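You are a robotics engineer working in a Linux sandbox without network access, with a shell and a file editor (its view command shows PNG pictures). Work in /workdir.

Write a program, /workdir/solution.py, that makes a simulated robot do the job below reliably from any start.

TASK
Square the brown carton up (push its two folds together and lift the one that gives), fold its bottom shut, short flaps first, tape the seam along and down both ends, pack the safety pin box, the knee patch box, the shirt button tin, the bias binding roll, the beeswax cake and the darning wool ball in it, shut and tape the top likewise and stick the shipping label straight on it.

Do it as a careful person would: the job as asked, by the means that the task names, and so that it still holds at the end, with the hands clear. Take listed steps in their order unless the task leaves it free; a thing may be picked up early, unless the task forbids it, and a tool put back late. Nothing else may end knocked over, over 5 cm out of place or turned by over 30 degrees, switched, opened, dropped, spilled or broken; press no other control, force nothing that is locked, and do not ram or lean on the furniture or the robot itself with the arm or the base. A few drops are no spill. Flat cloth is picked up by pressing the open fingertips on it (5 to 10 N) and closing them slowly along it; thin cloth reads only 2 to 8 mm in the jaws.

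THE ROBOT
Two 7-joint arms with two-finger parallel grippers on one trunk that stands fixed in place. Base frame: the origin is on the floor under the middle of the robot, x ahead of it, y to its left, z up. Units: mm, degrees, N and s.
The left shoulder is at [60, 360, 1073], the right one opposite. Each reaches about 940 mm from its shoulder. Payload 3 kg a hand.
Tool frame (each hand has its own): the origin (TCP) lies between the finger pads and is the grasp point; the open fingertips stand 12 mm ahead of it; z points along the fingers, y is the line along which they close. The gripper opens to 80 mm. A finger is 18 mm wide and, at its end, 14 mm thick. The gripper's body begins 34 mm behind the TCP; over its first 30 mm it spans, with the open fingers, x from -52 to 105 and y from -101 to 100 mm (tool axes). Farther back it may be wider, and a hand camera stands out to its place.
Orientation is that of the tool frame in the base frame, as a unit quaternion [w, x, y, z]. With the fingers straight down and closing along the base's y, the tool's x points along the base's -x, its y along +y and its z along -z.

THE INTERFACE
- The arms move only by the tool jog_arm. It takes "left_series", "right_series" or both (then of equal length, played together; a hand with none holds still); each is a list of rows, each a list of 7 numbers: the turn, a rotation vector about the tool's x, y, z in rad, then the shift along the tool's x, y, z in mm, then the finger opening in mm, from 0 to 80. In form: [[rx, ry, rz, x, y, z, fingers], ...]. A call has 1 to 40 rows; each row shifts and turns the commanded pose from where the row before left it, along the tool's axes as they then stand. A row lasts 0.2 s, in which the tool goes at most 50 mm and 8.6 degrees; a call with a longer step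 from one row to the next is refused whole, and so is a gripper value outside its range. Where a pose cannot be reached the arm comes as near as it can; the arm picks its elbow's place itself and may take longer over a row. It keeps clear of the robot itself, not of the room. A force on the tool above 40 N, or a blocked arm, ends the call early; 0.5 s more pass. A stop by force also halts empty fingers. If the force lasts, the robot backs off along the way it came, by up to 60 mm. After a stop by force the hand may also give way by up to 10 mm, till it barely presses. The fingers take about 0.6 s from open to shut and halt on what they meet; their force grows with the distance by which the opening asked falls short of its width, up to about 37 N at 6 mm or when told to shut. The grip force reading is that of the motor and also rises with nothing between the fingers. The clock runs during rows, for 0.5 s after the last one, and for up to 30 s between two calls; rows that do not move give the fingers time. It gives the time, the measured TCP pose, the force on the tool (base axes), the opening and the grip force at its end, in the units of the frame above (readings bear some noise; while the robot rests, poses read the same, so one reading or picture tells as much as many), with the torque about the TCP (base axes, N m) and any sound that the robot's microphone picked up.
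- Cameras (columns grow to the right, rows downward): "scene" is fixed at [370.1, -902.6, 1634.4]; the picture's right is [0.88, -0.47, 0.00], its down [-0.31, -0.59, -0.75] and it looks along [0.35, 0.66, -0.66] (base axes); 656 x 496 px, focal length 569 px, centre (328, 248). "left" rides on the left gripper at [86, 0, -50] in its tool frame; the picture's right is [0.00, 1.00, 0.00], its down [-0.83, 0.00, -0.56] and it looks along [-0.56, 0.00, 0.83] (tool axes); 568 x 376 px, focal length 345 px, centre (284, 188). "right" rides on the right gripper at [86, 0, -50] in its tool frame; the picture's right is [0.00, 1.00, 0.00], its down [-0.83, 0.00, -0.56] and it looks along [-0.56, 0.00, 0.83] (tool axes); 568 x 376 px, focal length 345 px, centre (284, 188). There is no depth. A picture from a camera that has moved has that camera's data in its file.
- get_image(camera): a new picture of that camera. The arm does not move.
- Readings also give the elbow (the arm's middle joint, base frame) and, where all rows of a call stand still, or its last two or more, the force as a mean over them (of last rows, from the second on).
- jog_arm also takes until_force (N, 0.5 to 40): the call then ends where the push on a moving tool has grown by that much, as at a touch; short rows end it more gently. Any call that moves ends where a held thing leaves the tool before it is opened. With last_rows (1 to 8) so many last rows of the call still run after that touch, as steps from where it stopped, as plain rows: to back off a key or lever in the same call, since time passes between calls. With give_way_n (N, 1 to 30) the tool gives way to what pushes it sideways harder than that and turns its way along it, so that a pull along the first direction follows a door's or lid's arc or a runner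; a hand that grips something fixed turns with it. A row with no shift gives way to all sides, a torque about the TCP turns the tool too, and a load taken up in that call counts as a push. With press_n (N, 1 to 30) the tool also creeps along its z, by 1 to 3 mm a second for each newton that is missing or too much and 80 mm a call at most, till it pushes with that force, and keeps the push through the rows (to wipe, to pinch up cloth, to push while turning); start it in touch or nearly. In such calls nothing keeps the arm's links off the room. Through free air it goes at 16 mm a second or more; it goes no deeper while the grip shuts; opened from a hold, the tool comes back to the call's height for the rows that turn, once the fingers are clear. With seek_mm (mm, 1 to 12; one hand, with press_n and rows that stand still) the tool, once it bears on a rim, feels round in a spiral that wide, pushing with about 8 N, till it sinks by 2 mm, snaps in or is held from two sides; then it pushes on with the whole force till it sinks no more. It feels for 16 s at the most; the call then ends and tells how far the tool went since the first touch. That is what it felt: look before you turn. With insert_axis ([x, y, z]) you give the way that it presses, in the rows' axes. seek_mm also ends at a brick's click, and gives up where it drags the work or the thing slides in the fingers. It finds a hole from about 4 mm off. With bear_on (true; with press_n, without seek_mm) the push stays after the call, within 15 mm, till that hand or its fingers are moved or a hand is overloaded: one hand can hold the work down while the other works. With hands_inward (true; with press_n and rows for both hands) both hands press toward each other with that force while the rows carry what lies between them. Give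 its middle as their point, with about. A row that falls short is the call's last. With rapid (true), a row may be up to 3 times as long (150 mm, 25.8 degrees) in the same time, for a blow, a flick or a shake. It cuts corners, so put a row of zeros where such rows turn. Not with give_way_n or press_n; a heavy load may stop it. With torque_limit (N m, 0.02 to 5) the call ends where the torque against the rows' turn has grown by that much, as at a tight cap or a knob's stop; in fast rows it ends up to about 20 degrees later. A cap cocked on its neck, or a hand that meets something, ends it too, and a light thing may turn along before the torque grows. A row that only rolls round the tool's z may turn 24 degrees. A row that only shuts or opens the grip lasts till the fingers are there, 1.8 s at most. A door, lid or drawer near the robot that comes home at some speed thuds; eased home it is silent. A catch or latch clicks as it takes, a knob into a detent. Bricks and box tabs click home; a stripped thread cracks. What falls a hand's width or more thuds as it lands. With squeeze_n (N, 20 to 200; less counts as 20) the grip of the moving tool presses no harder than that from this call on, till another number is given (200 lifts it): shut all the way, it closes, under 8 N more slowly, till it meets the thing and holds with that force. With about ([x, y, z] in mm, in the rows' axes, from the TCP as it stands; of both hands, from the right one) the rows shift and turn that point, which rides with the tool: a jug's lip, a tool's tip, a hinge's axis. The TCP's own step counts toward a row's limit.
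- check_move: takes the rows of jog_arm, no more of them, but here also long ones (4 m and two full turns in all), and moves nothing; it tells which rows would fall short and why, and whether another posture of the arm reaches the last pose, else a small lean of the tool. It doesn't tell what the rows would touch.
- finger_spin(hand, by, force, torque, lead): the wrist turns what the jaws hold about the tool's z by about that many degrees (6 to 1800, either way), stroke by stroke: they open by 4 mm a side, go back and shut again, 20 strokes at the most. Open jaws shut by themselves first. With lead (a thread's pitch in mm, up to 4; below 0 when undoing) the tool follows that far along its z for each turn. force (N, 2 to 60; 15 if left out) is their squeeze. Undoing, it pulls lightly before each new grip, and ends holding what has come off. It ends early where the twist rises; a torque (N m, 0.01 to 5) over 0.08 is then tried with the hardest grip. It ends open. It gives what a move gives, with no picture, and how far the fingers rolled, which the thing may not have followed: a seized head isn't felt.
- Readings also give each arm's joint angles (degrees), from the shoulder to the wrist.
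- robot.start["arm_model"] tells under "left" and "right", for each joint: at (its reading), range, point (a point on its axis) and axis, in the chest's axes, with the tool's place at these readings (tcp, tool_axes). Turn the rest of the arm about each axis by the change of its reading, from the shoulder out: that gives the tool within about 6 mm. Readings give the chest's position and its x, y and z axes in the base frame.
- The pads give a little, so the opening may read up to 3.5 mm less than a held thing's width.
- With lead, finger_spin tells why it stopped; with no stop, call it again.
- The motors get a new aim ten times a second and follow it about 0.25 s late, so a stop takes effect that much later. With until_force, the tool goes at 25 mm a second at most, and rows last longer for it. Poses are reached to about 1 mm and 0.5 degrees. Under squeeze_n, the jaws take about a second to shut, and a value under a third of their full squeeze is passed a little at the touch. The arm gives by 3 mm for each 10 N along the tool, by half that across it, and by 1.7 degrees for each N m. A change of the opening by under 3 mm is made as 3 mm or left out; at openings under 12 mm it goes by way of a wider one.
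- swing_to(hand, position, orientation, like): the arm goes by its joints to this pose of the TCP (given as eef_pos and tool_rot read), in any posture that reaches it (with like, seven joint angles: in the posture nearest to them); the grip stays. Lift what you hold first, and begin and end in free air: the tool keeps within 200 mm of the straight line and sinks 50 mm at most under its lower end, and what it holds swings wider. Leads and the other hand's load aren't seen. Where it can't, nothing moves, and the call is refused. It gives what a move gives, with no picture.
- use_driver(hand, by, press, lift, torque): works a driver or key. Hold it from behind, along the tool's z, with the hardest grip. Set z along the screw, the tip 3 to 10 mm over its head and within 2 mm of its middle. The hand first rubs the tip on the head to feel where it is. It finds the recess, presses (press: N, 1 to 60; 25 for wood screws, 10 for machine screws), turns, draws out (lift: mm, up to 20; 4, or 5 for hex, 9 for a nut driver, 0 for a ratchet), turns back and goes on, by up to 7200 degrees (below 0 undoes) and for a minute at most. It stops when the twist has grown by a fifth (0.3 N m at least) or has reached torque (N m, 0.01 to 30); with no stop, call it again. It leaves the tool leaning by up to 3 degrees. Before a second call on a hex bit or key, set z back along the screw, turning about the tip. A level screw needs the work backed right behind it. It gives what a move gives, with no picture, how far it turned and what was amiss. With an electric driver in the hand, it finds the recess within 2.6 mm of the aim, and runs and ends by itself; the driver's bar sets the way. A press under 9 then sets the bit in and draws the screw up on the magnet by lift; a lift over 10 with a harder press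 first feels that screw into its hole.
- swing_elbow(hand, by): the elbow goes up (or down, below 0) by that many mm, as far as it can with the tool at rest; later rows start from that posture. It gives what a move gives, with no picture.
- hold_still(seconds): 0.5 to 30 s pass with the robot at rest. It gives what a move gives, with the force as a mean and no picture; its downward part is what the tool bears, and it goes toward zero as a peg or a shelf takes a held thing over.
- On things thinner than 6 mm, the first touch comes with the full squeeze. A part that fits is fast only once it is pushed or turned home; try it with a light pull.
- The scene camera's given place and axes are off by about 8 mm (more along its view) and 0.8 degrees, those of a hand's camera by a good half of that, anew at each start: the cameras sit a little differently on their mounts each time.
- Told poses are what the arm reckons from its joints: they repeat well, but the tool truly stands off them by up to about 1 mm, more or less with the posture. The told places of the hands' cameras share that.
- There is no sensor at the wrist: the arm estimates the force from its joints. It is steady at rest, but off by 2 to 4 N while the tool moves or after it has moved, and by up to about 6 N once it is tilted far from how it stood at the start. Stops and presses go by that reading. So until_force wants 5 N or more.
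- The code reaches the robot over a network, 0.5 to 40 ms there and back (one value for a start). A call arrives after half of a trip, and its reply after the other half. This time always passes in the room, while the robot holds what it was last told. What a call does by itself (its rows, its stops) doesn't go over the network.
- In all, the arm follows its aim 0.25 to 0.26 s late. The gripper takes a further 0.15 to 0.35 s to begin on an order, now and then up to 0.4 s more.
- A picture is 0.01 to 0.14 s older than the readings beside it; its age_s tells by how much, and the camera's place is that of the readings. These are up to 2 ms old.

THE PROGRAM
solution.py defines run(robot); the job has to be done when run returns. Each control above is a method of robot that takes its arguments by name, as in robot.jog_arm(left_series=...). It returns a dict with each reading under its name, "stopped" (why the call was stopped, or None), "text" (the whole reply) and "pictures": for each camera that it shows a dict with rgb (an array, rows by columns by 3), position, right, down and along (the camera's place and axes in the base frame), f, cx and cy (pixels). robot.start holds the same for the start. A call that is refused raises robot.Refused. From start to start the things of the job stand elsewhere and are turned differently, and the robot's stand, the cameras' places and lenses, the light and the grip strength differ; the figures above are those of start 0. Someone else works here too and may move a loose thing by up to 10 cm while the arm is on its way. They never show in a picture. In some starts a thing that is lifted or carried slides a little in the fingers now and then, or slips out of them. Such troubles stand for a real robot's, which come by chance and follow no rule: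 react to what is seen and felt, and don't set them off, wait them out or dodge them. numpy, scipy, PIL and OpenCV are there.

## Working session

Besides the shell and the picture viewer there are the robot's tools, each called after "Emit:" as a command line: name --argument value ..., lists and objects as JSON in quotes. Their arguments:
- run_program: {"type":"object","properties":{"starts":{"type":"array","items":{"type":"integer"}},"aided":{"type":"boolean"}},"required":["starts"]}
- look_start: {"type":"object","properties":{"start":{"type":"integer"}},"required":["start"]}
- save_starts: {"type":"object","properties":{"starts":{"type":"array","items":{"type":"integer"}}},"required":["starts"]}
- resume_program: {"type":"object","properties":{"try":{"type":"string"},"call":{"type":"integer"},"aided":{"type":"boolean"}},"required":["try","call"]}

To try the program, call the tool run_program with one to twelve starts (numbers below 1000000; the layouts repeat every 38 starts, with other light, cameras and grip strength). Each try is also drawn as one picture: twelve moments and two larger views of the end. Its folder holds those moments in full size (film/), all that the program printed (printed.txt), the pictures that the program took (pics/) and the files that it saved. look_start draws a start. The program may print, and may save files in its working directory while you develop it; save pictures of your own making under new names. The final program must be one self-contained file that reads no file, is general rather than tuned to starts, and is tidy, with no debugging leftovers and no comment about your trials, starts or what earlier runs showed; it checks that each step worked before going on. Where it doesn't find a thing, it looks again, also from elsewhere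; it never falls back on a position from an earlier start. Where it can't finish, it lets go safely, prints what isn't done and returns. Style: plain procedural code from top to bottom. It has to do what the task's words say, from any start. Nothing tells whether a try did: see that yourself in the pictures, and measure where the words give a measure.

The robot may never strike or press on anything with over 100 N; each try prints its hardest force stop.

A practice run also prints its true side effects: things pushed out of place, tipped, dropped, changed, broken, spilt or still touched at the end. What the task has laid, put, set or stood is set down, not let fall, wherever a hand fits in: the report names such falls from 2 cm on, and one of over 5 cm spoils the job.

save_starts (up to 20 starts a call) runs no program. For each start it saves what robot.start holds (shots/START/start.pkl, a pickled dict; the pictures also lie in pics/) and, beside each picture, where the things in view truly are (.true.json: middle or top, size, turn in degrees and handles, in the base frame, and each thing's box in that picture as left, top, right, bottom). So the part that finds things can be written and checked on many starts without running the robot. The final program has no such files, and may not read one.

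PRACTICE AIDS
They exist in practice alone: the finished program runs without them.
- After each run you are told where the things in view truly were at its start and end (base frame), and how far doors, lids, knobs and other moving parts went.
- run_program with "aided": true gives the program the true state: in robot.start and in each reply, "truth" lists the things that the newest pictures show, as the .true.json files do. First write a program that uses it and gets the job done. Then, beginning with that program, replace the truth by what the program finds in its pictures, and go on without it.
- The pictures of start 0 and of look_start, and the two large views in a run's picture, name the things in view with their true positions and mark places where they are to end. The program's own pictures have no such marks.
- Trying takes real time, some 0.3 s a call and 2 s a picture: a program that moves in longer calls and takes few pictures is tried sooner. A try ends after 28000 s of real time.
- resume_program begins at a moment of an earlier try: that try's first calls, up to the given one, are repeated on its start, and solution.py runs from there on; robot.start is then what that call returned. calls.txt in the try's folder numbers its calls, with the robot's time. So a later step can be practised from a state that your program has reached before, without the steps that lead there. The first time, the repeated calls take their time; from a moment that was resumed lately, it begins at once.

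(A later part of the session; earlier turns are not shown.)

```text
truly, at the start (base frame, mm): brown carton middle [655.0, 56.0, 882.0], turned -54.0 degrees; safety pin box middle [681.0, 374.0, 896.0], turned -27.0 degrees; brown carton inside top [623.0, 33.0, 958.0], turned -54.0 degrees; knee patch box middle [760.0, 327.0, 898.0], turned -35.0 degrees; shirt button tin middle [839.0, 280.0, 897.0], turned -27.0 degrees; bias binding roll middle [728.0, 453.0, 899.0], turned -35.0 degrees; beeswax cake middle [807.0, 406.0, 896.0], turned -27.0 degrees; darning wool ball middle [886.0, 359.0, 901.0], turned -35.0 degrees; shipping label middle [669.0, -505.0, 955.0], turned -89.0 degrees; brown carton back bottom flap middle [675.0, -115.0, 891.0], turned to 0.0 degrees (shut 90.0, open 0.0); brown carton front bottom flap middle [587.0, 7.0, 882.0], turned to 0.0 degrees (shut 90.0, open 0.0); brown carton left bottom flap middle [570.0, 37.0, 888.0], turned to 0.0 degrees (shut 90.0, open 0.0); brown carton back wall middle [743.0, -65.0, 891.0], turned to 178.0 degrees (shut 90.0, open 0.0); brown carton left wall middle [635.0, 84.0, 888.0], turned to 2.0 degrees (shut 90.0, open 0.0); teal tape gun middle [729.0, -338.0, 909.0], turned 7.0 degrees; brown carton back top flap middle [811.0, -16.0, 891.0], turned to 0.0 degrees (shut 90.0, open 0.0)
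truly, at the end (base frame, mm): safety pin box middle [681.0, 374.0, 896.0], turned -27.0 degrees; brown carton inside top [623.0, 33.0, 958.0], turned -54.0 degrees; knee patch box middle [760.0, 327.0, 898.0], turned -35.0 degrees; shirt button tin middle [839.0, 280.0, 897.0], turned -27.0 degrees; bias binding roll middle [728.0, 453.0, 899.0], turned -35.0 degrees; beeswax cake middle [807.0, 406.0, 896.0], turned -27.0 degrees; darning wool ball middle [886.0, 359.0, 901.0], turned -35.0 degrees; shipping label middle [669.0, -505.0, 955.0], turned -89.0 degrees; label feeder middle [694.0, -505.0, 917.0], turned -89.0 degrees; order tray middle [784.0, 367.0, 887.0], turned -31.0 degrees; rubber stamp middle [720.0, 610.0, 919.0], turned -90.0 degrees; repair ticket middle [620.0, 610.0, 881.0], turned -90.0 degrees; ink pad middle [900.0, 610.0, 888.0], turned -90.0 degrees; gummed tape dispenser lever middle [755.0, 772.0, 1066.0], turned to -0.0 degrees (shut 0.0, open 65.0); teal tape gun middle [729.0, -338.0, 909.0], turned 7.0 degrees; brown carton left top flap middle [699.0, 131.0, 888.0], turned to 0.0 degrees (shut 90.0, open 0.0)
truly, parts that move: brown carton back bottom flap turns from 90 (shut) to 0 (open) degrees: 0 at the start, 0 to 0 on the way, 0 at the end; brown carton front bottom flap turns from 90 (shut) to 0 (open) degrees: 0 at the start, 0 to 0 on the way, 0 at the end; brown carton left bottom flap turns from 90 (shut) to 0 (open) degrees: 0 at the start, 0 to 0 on the way, 0 at the end; brown carton back wall turns from 90 (shut) to 0 (open) degrees: 178 at the start, 178 to 178 on the way, 178 at the end; brown carton left wall turns from 90 (shut) to 0 (open) degrees: 2 at the start, 2 to 2 on the way, 2 at the end; brown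 carton back top flap turns from 90 (shut) to 0 (open) degrees: 0 at the start, 0 to 0 on the way, 0 at the end; brown carton left top flap turns from 90 (shut) to 0 (open) degrees: 0 at the start, 0 to 0 on the way, 0 at the end; brown carton front top flap turns from 90 (shut) to 0 (open) degrees: 0 at the start, 0 to 0 on the way, 0 at the end

start 9: the program ran to its end; ended at 48 s after 27 calls; force stops 0; side effects: none; picture: runs/066_start9/film.png
truly, at the start (base frame, mm): brown carton middle [550.0, -35.0, 882.0], turned 30.0 degrees; safety pin box middle [528.0, 239.0, 896.0], turned 10.0 degrees; brown carton inside top [569.0, -69.0, 958.0], turned 30.0 degrees; knee patch box middle [620.0, 249.0, 898.0], turned 2.0 degrees; shirt button tin middle [711.0, 258.0, 897.0], turned 10.0 degrees; bias binding roll middle [518.0, 330.0, 899.0], turned 2.0 degrees; beeswax cake middle [610.0, 340.0, 896.0], turned 10.0 degrees; darning wool ball middle [701.0, 350.0, 901.0], turned 2.0 degrees; shipping label middle [506.0, -598.0, 955.0], turned -120.0 degrees; brown carton left bottom flap middle [559.0, -122.0, 888.0], turned to 0.0 degrees (shut 90.0, open 0.0); brown carton front bottom flap middle [591.0, -108.0, 882.0], turned to 0.0 degrees (shut 90.0, open 0.0); brown carton left wall middle [519.0, -52.0, 888.0], turned to 2.0 degrees (shut 90.0, open 0.0); order tray middle [615.0, 294.0, 887.0], turned 6.0 degrees; teal tape gun middle [546.0, -435.0, 909.0], turned -3.0 degrees; brown carton back bottom flap middle [721.0, -33.0, 891.0], turned to 0.0 degrees (shut 90.0, open 0.0); rubber stamp middle [570.0, 510.0, 919.0], turned -90.0 degrees
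truly, at the end (base frame, mm): brown carton middle [550.0, -35.0, 882.0], turned 30.0 degrees; safety pin box middle [528.0, 239.0, 896.0], turned 10.0 degrees; brown carton inside top [569.0, -69.0, 958.0], turned 30.0 degrees; knee patch box middle [620.0, 249.0, 898.0], turned 2.0 degrees; shirt button tin middle [711.0, 258.0, 897.0], turned 10.0 degrees; bias binding roll middle [518.0, 330.0, 899.0], turned 2.0 degrees; beeswax cake middle [610.0, 340.0, 896.0], turned 10.0 degrees; darning wool ball middle [701.0, 350.0, 901.0], turned 2.0 degrees; shipping label middle [506.0, -598.0, 955.0], turned -120.0 degrees; label feeder middle [529.0, -611.0, 917.0], turned -120.0 degrees; order tray middle [615.0, 294.0, 887.0], turned 6.0 degrees; rubber stamp middle [570.0, 510.0, 919.0], turned -90.0 degrees; button packet middle [460.0, -770.0, 883.0], turned -90.0 degrees; repair ticket middle [470.0, 510.0, 881.0], turned -90.0 degrees; brown carton back top flap middle [638.0, 113.0, 891.0], turned to 0.0 degrees (shut 90.0, open 0.0); teal tape gun middle [546.0, -435.0, 909.0], turned -3.0 degrees
truly, parts that move: brown carton left bottom flap turns from 90 (shut) to 0 (open) degrees: 0 at the start, 0 to 0 on the way, 0 at the end; brown carton front bottom flap turns from 90 (shut) to 0 (open) degrees: 0 at the start, 0 to 0 on the way, 0 at the end; brown carton left wall turns from 90 (shut) to 0 (open) degrees: 2 at the start, 2 to 2 on the way, 2 at the end; brown carton back bottom flap turns from 90 (shut) to 0 (open) degrees: 0 at the start, 0 to 0 on the way, 0 at the end; brown carton back top flap turns from 90 (shut) to 0 (open) degrees: 0 at the start, 0 to 0 on the way, 0 at the end; brown carton front top flap turns from 90 (shut) to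 0 (open) degrees: 0 at the start, 0 to 0 on the way, 0 at the end; brown carton right top flap turns from 90 (shut) to 0 (open) degrees: -0 at the start, -0 to -0 on the way, -0 at the end; brown carton back wall turns from 90 (shut) to 0 (open) degrees: 178 at the start, 178 to 178 on the way, 178 at the end

start 10: the program ran to its end; ended at 50 s after 27 calls; force stops 0; side effects: none; picture: runs/066_start10/film.png
truly, at the start (base frame, mm): safety pin box middle [723.0, 326.0, 896.0], turned 170.0 degrees; brown carton inside top [564.0, 42.0, 958.0], turned -98.0 degrees; knee patch box middle [634.0, 349.0, 898.0], turned 162.0 degrees; shirt button tin middle [545.0, 372.0, 897.0], turned 170.0 degrees; bias binding roll middle [701.0, 237.0, 899.0], turned 162.0 degrees; beeswax cake middle [611.0, 260.0, 896.0], turned 170.0 degrees; darning wool ball middle [522.0, 283.0, 901.0], turned 162.0 degrees; shipping label middle [559.0, -489.0, 955.0], turned -72.0 degrees; brown carton back bottom flap middle [499.0, -100.0, 891.0], turned to 0.0 degrees (shut 90.0, open 0.0); brown carton back wall middle [582.0, -112.0, 891.0], turned to 178.0 degrees (shut 90.0, open 0.0); brown carton right bottom flap middle [498.0, -135.0, 884.0], turned to -0.0 degrees (shut 90.0, open 0.0); brown carton right wall middle [577.0, -147.0, 884.0], turned to 2.0 degrees (shut 90.0, open 0.0); order tray middle [623.0, 304.0, 887.0], turned 166.0 degrees; brown carton back top flap middle [665.0, -124.0, 891.0], turned to 0.0 degrees (shut 90.0, open 0.0); brown carton left bottom flap middle [529.0, 83.0, 888.0], turned to 0.0 degrees (shut 90.0, open 0.0); brown carton front bottom flap middle [520.0, 48.0, 882.0], turned to 0.0 degrees (shut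 90.0, open 0.0)
truly, at the end (base frame, mm): brown carton middle [603.0, 37.0, 882.0], turned -98.0 degrees; safety pin box middle [723.0, 326.0, 896.0], turned 170.0 degrees; knee patch box middle [634.0, 349.0, 898.0], turned 162.0 degrees; bias binding roll middle [701.0, 237.0, 899.0], turned 162.0 degrees; beeswax cake middle [611.0, 260.0, 896.0], turned 170.0 degrees; shipping label middle [559.0, -489.0, 955.0], turned -72.0 degrees; label feeder middle [584.0, -481.0, 917.0], turned -72.0 degrees; order tray middle [623.0, 304.0, 887.0], turned 166.0 degrees; button packet middle [510.0, -670.0, 883.0], turned -90.0 degrees; brown carton left top flap middle [687.0, 60.0, 888.0], turned to 0.0 degrees (shut 90.0, open 0.0); brown carton left wall middle [608.0, 71.0, 888.0], turned to 2.0 degrees (shut 90.0, open 0.0); brown carton front top flap middle [686.0, 25.0, 882.0], turned to 0.0 degrees (shut 90.0, open 0.0); brown carton left bottom flap middle [529.0, 83.0, 888.0], turned to 0.0 degrees (shut 90.0, open 0.0); teal tape gun middle [610.0, -319.0, 909.0], turned 0.0 degrees; paste dauber middle [1000.0, 220.0, 909.0], turned 90.0 degrees; paste pot middle [1010.0, 300.0, 894.0], turned -90.0 degrees
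truly, parts that move: brown carton back bottom flap turns from 90 (shut) to 0 (open) degrees: 0 at the start, 0 to 0 on the way, 0 at the end; brown carton back wall turns from 90 (shut) to 0 (open) degrees: 178 at the start, 178 to 178 on the way, 178 at the end; brown carton right bottom flap turns from 90 (shut) to 0 (open) degrees: -0 at the start, -0 to -0 on the way, -0 at the end; brown carton right wall turns from 90 (shut) to 0 (open) degrees: 2 at the start, 2 to 2 on the way, 2 at the end; brown carton back top flap turns from 90 (shut) to 0 (open) degrees: 0 at the start, 0 to 0 on the way, 0 at the end; brown carton left bottom flap turns from 90 (shut) to 0 (open) degrees: 0 at the start, 0 to 0 on the way, 0 at the end; brown carton front bottom flap turns from 90 (shut) to 0 (open) degrees: 0 at the start, 0 to 0 on the way, 0 at the end; brown carton left wall turns from 90 (shut) to 0 (open) degrees: 2 at the start, 2 to 2 on the way, 2 at the end

start 11: the program ran to its end; ended at 49 s after 27 calls; force stops 0; side effects: none; picture: runs/066_start11/film.png
truly, at the start (base frame, mm): brown carton middle [731.0, 75.0, 882.0], turned -90.0 degrees; safety pin box middle [616.0, 341.0, 896.0], turned 13.0 degrees; brown carton inside top [691.0, 75.0, 958.0], turned -90.0 degrees; knee patch box middle [707.0, 355.0, 898.0], turned 5.0 degrees; shirt button tin middle [798.0, 370.0, 897.0], turned 13.0 degrees; bias binding roll middle [601.0, 431.0, 899.0], turned 5.0 degrees; beeswax cake middle [692.0, 446.0, 896.0], turned 13.0 degrees; darning wool ball middle [783.0, 461.0, 901.0], turned 5.0 degrees; shipping label middle [604.0, -435.0, 955.0], turned -89.0 degrees; brown carton back bottom flap middle [647.0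, -75.0, 891.0], turned to 0.0 degrees (shut 90.0, open 0.0); brown carton back wall middle [731.0, -75.0, 891.0], turned to 178.0 degrees (shut 90.0, open 0.0); teal tape gun middle [701.0, -276.0, 909.0], turned -1.0 degrees; brown carton front bottom flap middle [647.0, 75.0, 882.0], turned to 0.0 degrees (shut 90.0, open 0.0); brown carton back top flap middle [815.0, -75.0, 891.0], turned to 0.0 degrees (shut 90.0, open 0.0); brown carton left bottom flap middle [651.0, 110.0, 888.0], turned to 0.0 degrees (shut 90.0, open 0.0); order tray middle [700.0, 401.0, 887.0], turned 9.0 degrees
truly, at the end (base frame, mm): brown carton middle [731.0, 75.0, 882.0], turned -90.0 degrees; safety pin box middle [616.0, 341.0, 896.0], turned 13.0 degrees; brown carton inside top [691.0, 75.0, 958.0], turned -90.0 degrees; knee patch box middle [707.0, 355.0, 898.0], turned 5.0 degrees; shirt button tin middle [798.0, 370.0, 897.0], turned 13.0 degrees; bias binding roll middle [601.0, 431.0, 899.0], turned 5.0 degrees; beeswax cake middle [692.0, 446.0, 896.0], turned 13.0 degrees; darning wool ball middle [783.0, 461.0, 901.0], turned 5.0 degrees; shipping label middle [604.0, -435.0, 955.0], turned -89.0 degrees; label feeder middle [630.0, -434.0, 917.0], turned -89.0 degrees; order tray middle [700.0, 401.0, 887.0], turned 9.0 degrees; button packet middle [610.0, -620.0, 883.0], turned -90.0 degrees; repair ticket middle [620.0, 660.0, 881.0], turned -90.0 degrees; rubber stamp middle [720.0, 660.0, 919.0], turned -90.0 degrees; teal tape gun middle [701.0, -276.0, 909.0], turned -1.0 degrees; brown carton left bottom flap middle [651.0, 110.0, 888.0], turned to 0.0 degrees (shut 90.0, open 0.0)
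truly, parts that move: brown carton back bottom flap turns from 90 (shut) to 0 (open) degrees: 0 at the start, 0 to 0 on the way, 0 at the end; brown carton back wall turns from 90 (shut) to 0 (open) degrees: 178 at the start, 178 to 178 on the way, 178 at the end; brown carton front bottom flap turns from 90 (shut) to 0 (open) degrees: 0 at the start, 0 to 0 on the way, 0 at the end; brown carton back top flap turns from 90 (shut) to 0 (open) degrees: 0 at the start, 0 to 0 on the way, 0 at the end; brown carton left bottom flap turns from 90 (shut) to 0 (open) degrees: 0 at the start, 0 to 0 on the way, 0 at the end; brown carton left wall turns from 90 (shut) to 0 (open) degrees: 2 at the start, 2 to 2 on the way, 2 at the end; brown carton left top flap turns from 90 (shut) to 0 (open) degrees: 0 at the start, 0 to 0 on the way, 0 at the end; brown carton right bottom flap turns from 90 (shut) to 0 (open) degrees: -0 at the start, -0 to -0 on the way, -0 at the end

start 12: the program ran to its end; ended at 50 s after 27 calls; force stops 0; side effects: none; picture: runs/066_start12/film.png
truly, at the start (base frame, mm): safety pin box middle [579.0, 362.0, 896.0], turned -41.0 degrees; brown carton inside top [509.0, -7.0, 958.0], turned -82.0 degrees; knee patch box middle [644.0, 296.0, 898.0], turned -49.0 degrees; shirt button tin middle [709.0, 231.0, 897.0], turned -41.0 degrees; bias binding roll middle [645.0, 426.0, 899.0], turned -49.0 degrees; beeswax cake middle [709.0, 361.0, 896.0], turned -41.0 degrees; darning wool ball middle [774.0, 295.0, 901.0], turned -49.0 degrees; shipping label middle [589.0, -507.0, 955.0], turned -67.0 degrees; brown carton back wall middle [570.0, -149.0, 891.0], turned to 178.0 degrees (shut 90.0, open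 0.0); brown carton back top flap middle [653.0, -137.0, 891.0], turned to 0.0 degrees (shut 90.0, open 0.0); brown carton right wall middle [575.0, -184.0, 884.0], turned to 2.0 degrees (shut 90.0, open 0.0); brown carton back bottom flap middle [487.0, -161.0, 891.0], turned to 0.0 degrees (shut 90.0, open 0.0); brown carton front top flap middle [631.0, 11.0, 882.0], turned to 0.0 degrees (shut 90.0, open 0.0); brown carton left wall middle [543.0, 34.0, 888.0], turned to 2.0 degrees (shut 90.0, open 0.0); brown carton right bottom flap middle [496.0, -195.0, 884.0], turned to -0.0 degrees (shut 90.0, open 0.0); brown carton left top flap middle [622.0, 46.0, 888.0], turned to 0.0 degrees (shut 90.0, open 0.0)
truly, at the end (base frame, mm): safety pin box middle [579.0, 362.0, 896.0], turned -41.0 degrees; knee patch box middle [644.0, 296.0, 898.0], turned -49.0 degrees; shirt button tin middle [709.0, 231.0, 897.0], turned -41.0 degrees; bias binding roll middle [645.0, 426.0, 899.0], turned -49.0 degrees; beeswax cake middle [709.0, 361.0, 896.0], turned -41.0 degrees; darning wool ball middle [774.0, 295.0, 901.0], turned -49.0 degrees; shipping label middle [589.0, -507.0, 955.0], turned -67.0 degrees; label feeder middle [613.0, -497.0, 917.0], turned -67.0 degrees; order tray middle [677.0, 329.0, 887.0], turned -45.0 degrees; rubber stamp middle [620.0, 610.0, 919.0], turned -90.0 degrees; button packet middle [510.0, -670.0, 883.0], turned -90.0 degrees; repair ticket middle [520.0, 610.0, 881.0], turned -90.0 degrees; ink pad middle [800.0, 610.0, 888.0], turned -90.0 degrees; teal tape gun middle [611.0, -323.0, 909.0], turned 4.0 degrees; repair ticket middle [930.0, 610.0, 881.0], turned -90.0 degrees; brown carton left top flap middle [622.0, 46.0,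 888.0], turned to 0.0 degrees (shut 90.0, open 0.0)
truly, parts that move: brown carton back wall turns from 90 (shut) to 0 (open) degrees: 178 at the start, 178 to 178 on the way, 178 at the end; brown carton back top flap turns from 90 (shut) to 0 (open) degrees: 0 at the start, 0 to 0 on the way, 0 at the end; brown carton right wall turns from 90 (shut) to 0 (open) degrees: 2 at the start, 2 to 2 on the way, 2 at the end; brown carton back bottom flap turns from 90 (shut) to 0 (open) degrees: 0 at the start, 0 to 0 on the way, 0 at the end; brown carton front top flap turns from 90 (shut) to 0 (open) degrees: 0 at the start, 0 to 0 on the way, 0 at the end; brown carton left wall turns from 90 (shut) to 0 (open) degrees: 2 at the start, 2 to 2 on the way, 2 at the end; brown carton right bottom flap turns from 90 (shut) to 0 (open) degrees: -0 at the start, -0 to -0 on the way, -0 at the end; brown carton left top flap turns from 90 (shut) to 0 (open) degrees: 0 at the start, 0 to 0 on the way, 0 at the end

start 13: the program ran to its end; ended at 46 s after 27 calls; force stops 0; side effects: none; picture: runs/066_start13/film.png
truly, at the start (base frame, mm): brown carton middle [554.0, 33.0, 882.0], turned -63.0 degrees; safety pin box middle [758.0, 421.0, 896.0], turned -143.0 degrees; brown carton inside top [519.0, 14.0, 958.0], turned -63.0 degrees; knee patch box middle [681.0, 371.0, 898.0], turned -151.0 degrees; shirt button tin middle [604.0, 320.0, 897.0], turned -143.0 degrees; bias binding roll middle [808.0, 344.0, 899.0], turned -151.0 degrees; beeswax cake middle [731.0, 293.0, 896.0], turned -143.0 degrees; darning wool ball middle [654.0, 243.0, 901.0], turned -151.0 degrees; shipping label middle [582.0, -505.0, 955.0], turned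 -111.0 degrees; brown carton back bottom flap middle [548.0, -139.0, 891.0], turned to 0.0 degrees (shut 90.0, open 0.0); brown carton back wall middle [623.0, -100.0, 891.0], turned to 178.0 degrees (shut 90.0, open 0.0); brown carton front bottom flap middle [480.0, -6.0, 882.0], turned to 0.0 degrees (shut 90.0, open 0.0); brown carton left bottom flap middle [467.0, 27.0, 888.0], turned to 0.0 degrees (shut 90.0, open 0.0); order tray middle [706.0, 332.0, 887.0], turned -147.0 degrees; brown carton back top flap middle [697.0, -62.0, 891.0], turned to 0.0 degrees (shut 90.0, open 0.0); brown carton left wall middle [538.0, 64.0, 888.0], turned to 2.0 degrees (shut 90.0, open 0.0)
truly, at the end (base frame, mm): brown carton middle [554.0, 33.0, 882.0], turned -63.0 degrees; safety pin box middle [758.0, 421.0, 896.0], turned -143.0 degrees; knee patch box middle [681.0, 371.0, 898.0], turned -151.0 degrees; shirt button tin middle [604.0, 320.0, 897.0], turned -143.0 degrees; bias binding roll middle [808.0, 344.0, 899.0], turned -151.0 degrees; beeswax cake middle [731.0, 293.0, 896.0], turned -143.0 degrees; darning wool ball middle [654.0, 243.0, 901.0], turned -151.0 degrees; shipping label middle [582.0, -505.0, 955.0], turned -111.0 degrees; label feeder middle [606.0, -515.0, 917.0], turned -111.0 degrees; order tray middle [706.0, 332.0, 887.0], turned -147.0 degrees; button packet middle [510.0, -670.0, 883.0], turned -90.0 degrees; paste pot middle [1010.0, 300.0, 894.0], turned -90.0 degrees; paste dauber middle [1000.0, 220.0, 909.0], turned 90.0 degrees; teal tape gun middle [615.0, -339.0, 909.0], turned 8.0 degrees; ink pad middle [800.0, 610.0, 888.0], turned -90.0 degrees; repair ticket middle [930.0, 610.0, 881.0], turned -90.0 degrees
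truly, parts that move: brown carton back bottom flap turns from 90 (shut) to 0 (open) degrees: 0 at the start, 0 to 0 on the way, 0 at the end; brown carton back wall turns from 90 (shut) to 0 (open) degrees: 178 at the start, 178 to 178 on the way, 178 at the end; brown carton front bottom flap turns from 90 (shut) to 0 (open) degrees: 0 at the start, 0 to 0 on the way, 0 at the end; brown carton left bottom flap turns from 90 (shut) to 0 (open) degrees: 0 at the start, 0 to 0 on the way, 0 at the end; brown carton back top flap turns from 90 (shut) to 0 (open) degrees: 0 at the start, 0 to 0 on the way, 0 at the end; brown carton left wall turns from 90 (shut) to 0 (open) degrees: 2 at the start, 2 to 2 on the way, 2 at the end; brown carton left top flap turns from 90 (shut) to 0 (open) degrees: 0 at the start, 0 to 0 on the way, 0 at the end; brown carton front top flap turns from 90 (shut) to 0 (open) degrees: 0 at the start, 0 to 0 on the way, 0 at the end
```

```bash
cd /workdir; for r in 037 040 041 053 054 060 061 062; do echo "## $r $(grep -h '^RESUME = (' runs/${r}_start8/solution.py)"; grep -h "elbows" runs/${r}_start8/log.txt | sed 's/.*\] \[[^]]*\] \(\[[^]]*\] \[[^]]*\]\)$/\1/' | cut -c1-150; done; echo; grep -v "carton\|elbows\|gun \|wanted" runs/062_start8/log.txt | sed -n 6,22p | cut -c1-190
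```

```text
## 037 RESUME = ("036_start8", 131)
## 040 RESUME = ("036_start8", 128)
[-10.9, 16.0, 10.5, 129.3, 90.7, 86.2, -20.1] [37.5, 26.7, -38.3, 120.6, 99.0, 103.4, -16.0]
[-9.0, 27.1, 11.4, 105.2, 89.7, 82.9, 83.1] [30.8, 38.3, -33.7, 94.8, 105.5, 102.2, 88.8]
## 041 RESUME = ("040_start8", 139)
[-7.0, 5.2, 3.6, 94.3, 19.9, 82.1, 83.4] [53.9, 7.3, -4.0, 136.9, -128.3, 65.4, 63.1]
[-7.0, 5.2, 3.6, 94.3, 19.9, 82.1, 83.4] [26.0, 45.5, 7.6, 56.9, -5.2, 78.0, -61.6]
## 053 RESUME = ("052_start8", 236)
## 054 RESUME = ("052_start8", 236)
## 060 RESUME = ("055_start8", 262)
[-60.6, 20.8, 35.8, 86.7, 23.8, 94.1, 63.6] [-5.9, 45.7, 74.7, 102.2, -139.8, 81.6, -84.5]
## 061 RESUME = ("060_start8", 264)
## 062 RESUME = ("055_start8", 262)
[-60.6, 20.8, 35.8, 86.7, 23.7, 94.1, 63.6] [22.0, 56.9, 58.2, 76.2, -140.7, 81.6, -131.7]
[-60.6, 20.8, 35.8, 86.7, 23.7, 94.1, 63.6] [93.3, 81.6, -77.9, 65.0, -25.9, 29.7, -155.8]
[-91.1, -42.6, 117.7, 97.9, 33.7, 46.6, 19.6] [93.2, 81.4, -77.7, 64.8, -25.9, 29.9, -156.0]
[-91.4, -42.8, 119.7, 99.9, 34.0, 43.8, 19.7] [93.2, 85.9, -79.4, 64.6, -22.2, 29.4, -143.9]
[-50.1, -20.8, 28.1, 119.3, 22.2, 57.2, -29.9] [69.3, -26.3, -49.8, 135.4, -147.9, 40.2, -51.8]
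[-52.5, 40.2, 67.2, 101.0, -0.2, 66.2, -97.0] [65.2, -24.1, -46.2, 134.8, -147.3, 38.5, -50.0]
[-52.6, 40.2, 67.2, 101.0, -0.2, 66.1, -97.0] [126.4, -25.1, -112.6, 84.9, -23.1, 85.3, 6.5]
[-52.6, 40.2, 67.2, 101.0, -0.2, 66.1, -97.0] [58.3, -51.0, -84.0, 140.0, -149.9, 11.8, -83.5]
[-52.5, 40.2, 67.2, 101.0, -0.2, 66.1, -97.0] [74.4, -46.3, -72.7, 137.7, -80.1, 62.4, 85.3]

[267] swing t=589 |l 618,560,1149.2 e=1.8/0.4 F=1.8,2.3,-0.1 g=40.2 |r 621,270,1119.4 e=0.7/0.1 F=2.1,-0.3,-6.9 g=22.0
[268] swing t=590 |l 618,560,1149.2 e=1.9/0.4 F=1.6,2.3,-0.4 g=40.2 |r 621,270,1120.2 e=0.5/0.1 F=1.8,0.2,-7.2 g=22.0
[269] swing t=591 |l 618,560,1149.2 e=1.8/0.4 F=1.2,2.7,-0.4 g=40.2 |r 621,270,1119.9 e=0.5/0.3 F=1.6,-1.1,-6.7 g=22.0
[270] swing t=592 |l 618,560,1149.2 e=1.8/0.4 F=1.2,2.5,-0.4 g=40.2 |r 621,270,1120.2 e=0.3/0.2 F=2.7,0.3,-6.6 g=22.0
[271]  t=594 |l 618,560,1149.4 e=1.8/0.4 F=0.7,2.7,0.1 g=40.2 |r 620,310,1050.0 e=0.9/0.8 F=1.7,0.5,-3.5 g=22.0
[272]  t=597 |l 579,499,1249.1 e=1.8/0.4 F=1.6,1.5,-1.1 g=20.2 |r 620,310,1049.6 e=0.4/0.8 F=2.1,0.6,-3.3 g=22.0
[273] swing t=598 |l 580,500,1250.1 e=0.1/0.2 F=0.4,1.9,-0.7 g=20.2 |r 620,310,1049.6 e=0.5/0.8 F=1.9,1.5,-3.6 g=22.0
[274]  t=603 |l 636,-54,1011.5 e=0.6/0.2 F=0.7,1.1,-1.0 g=20.2 |r 620,310,1049.8 e=0.7/0.8 F=2.5,1.0,-3.3 g=22.0
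75.02135448120748 37.5141391869409
[276]  t=605 |l 631,-54,989.8 e=15.0/0.3 F=0.8,1.8,0.8 g=20.2 |r 619,310,1049.2 e=0.7/1.1 F=1.1,0.0,-6.2 g=22.0 <stopped in row 9 (left hand): the force on the tool changed by as much as was
[277]  t=609 |l 631,-54,989.8 e=0.0/0.0 F=0.9,1.4,0.5 g=20.2 |r 620,314,1067.0 e=0.5/0.5 F=2.0,0.5,-5.6 g=22.0
[278]  t=609 |l 631,-54,989.8 e=0.1/0.1 F=0.7,1.2,0.8 g=20.2 |r 620,313,1064.7 e=0.6/0.6 F=2.3,1.2,-6.5 g=22.0
[279]  t=610 |l 631,-55,989.8 e=0.1/0.1 F=0.6,1.2,0.7 g=20.2 |r 620,311,1065.4 e=0.6/0.6 F=1.7,1.7,-7.3 g=22.0
[280]  t=611 |l 631,-55,989.8 e=0.1/0.1 F=0.6,1.0,1.2 g=20.2 |r 620,309,1065.6 e=0.8/0.9 F=2.3,1.5,-7.0 g=22.0
[281]  t=614 |l 631,-55,989.8 e=0.1/0.1 F=0.6,1.1,0.8 g=20.2 |r 621,308,1016.4 e=1.0/0.4 F=1.5,1.9,-6.7 g=22.0
[283]  t=616 |l 631,-54,989.8 e=0.0/0.1 F=0.5,1.2,1.2 g=20.2 |r 621,276,1058.0 e=0.9/0.3 F=1.0,0.7,-6.8 g=22.0
[284]  t=617 |l 631,-54,989.8 e=0.1/0.0 F=0.6,1.5,1.0 g=20.2 |r 621,262,1071.6 e=1.1/0.3 F=2.8,0.8,-7.0 g=22.0
```

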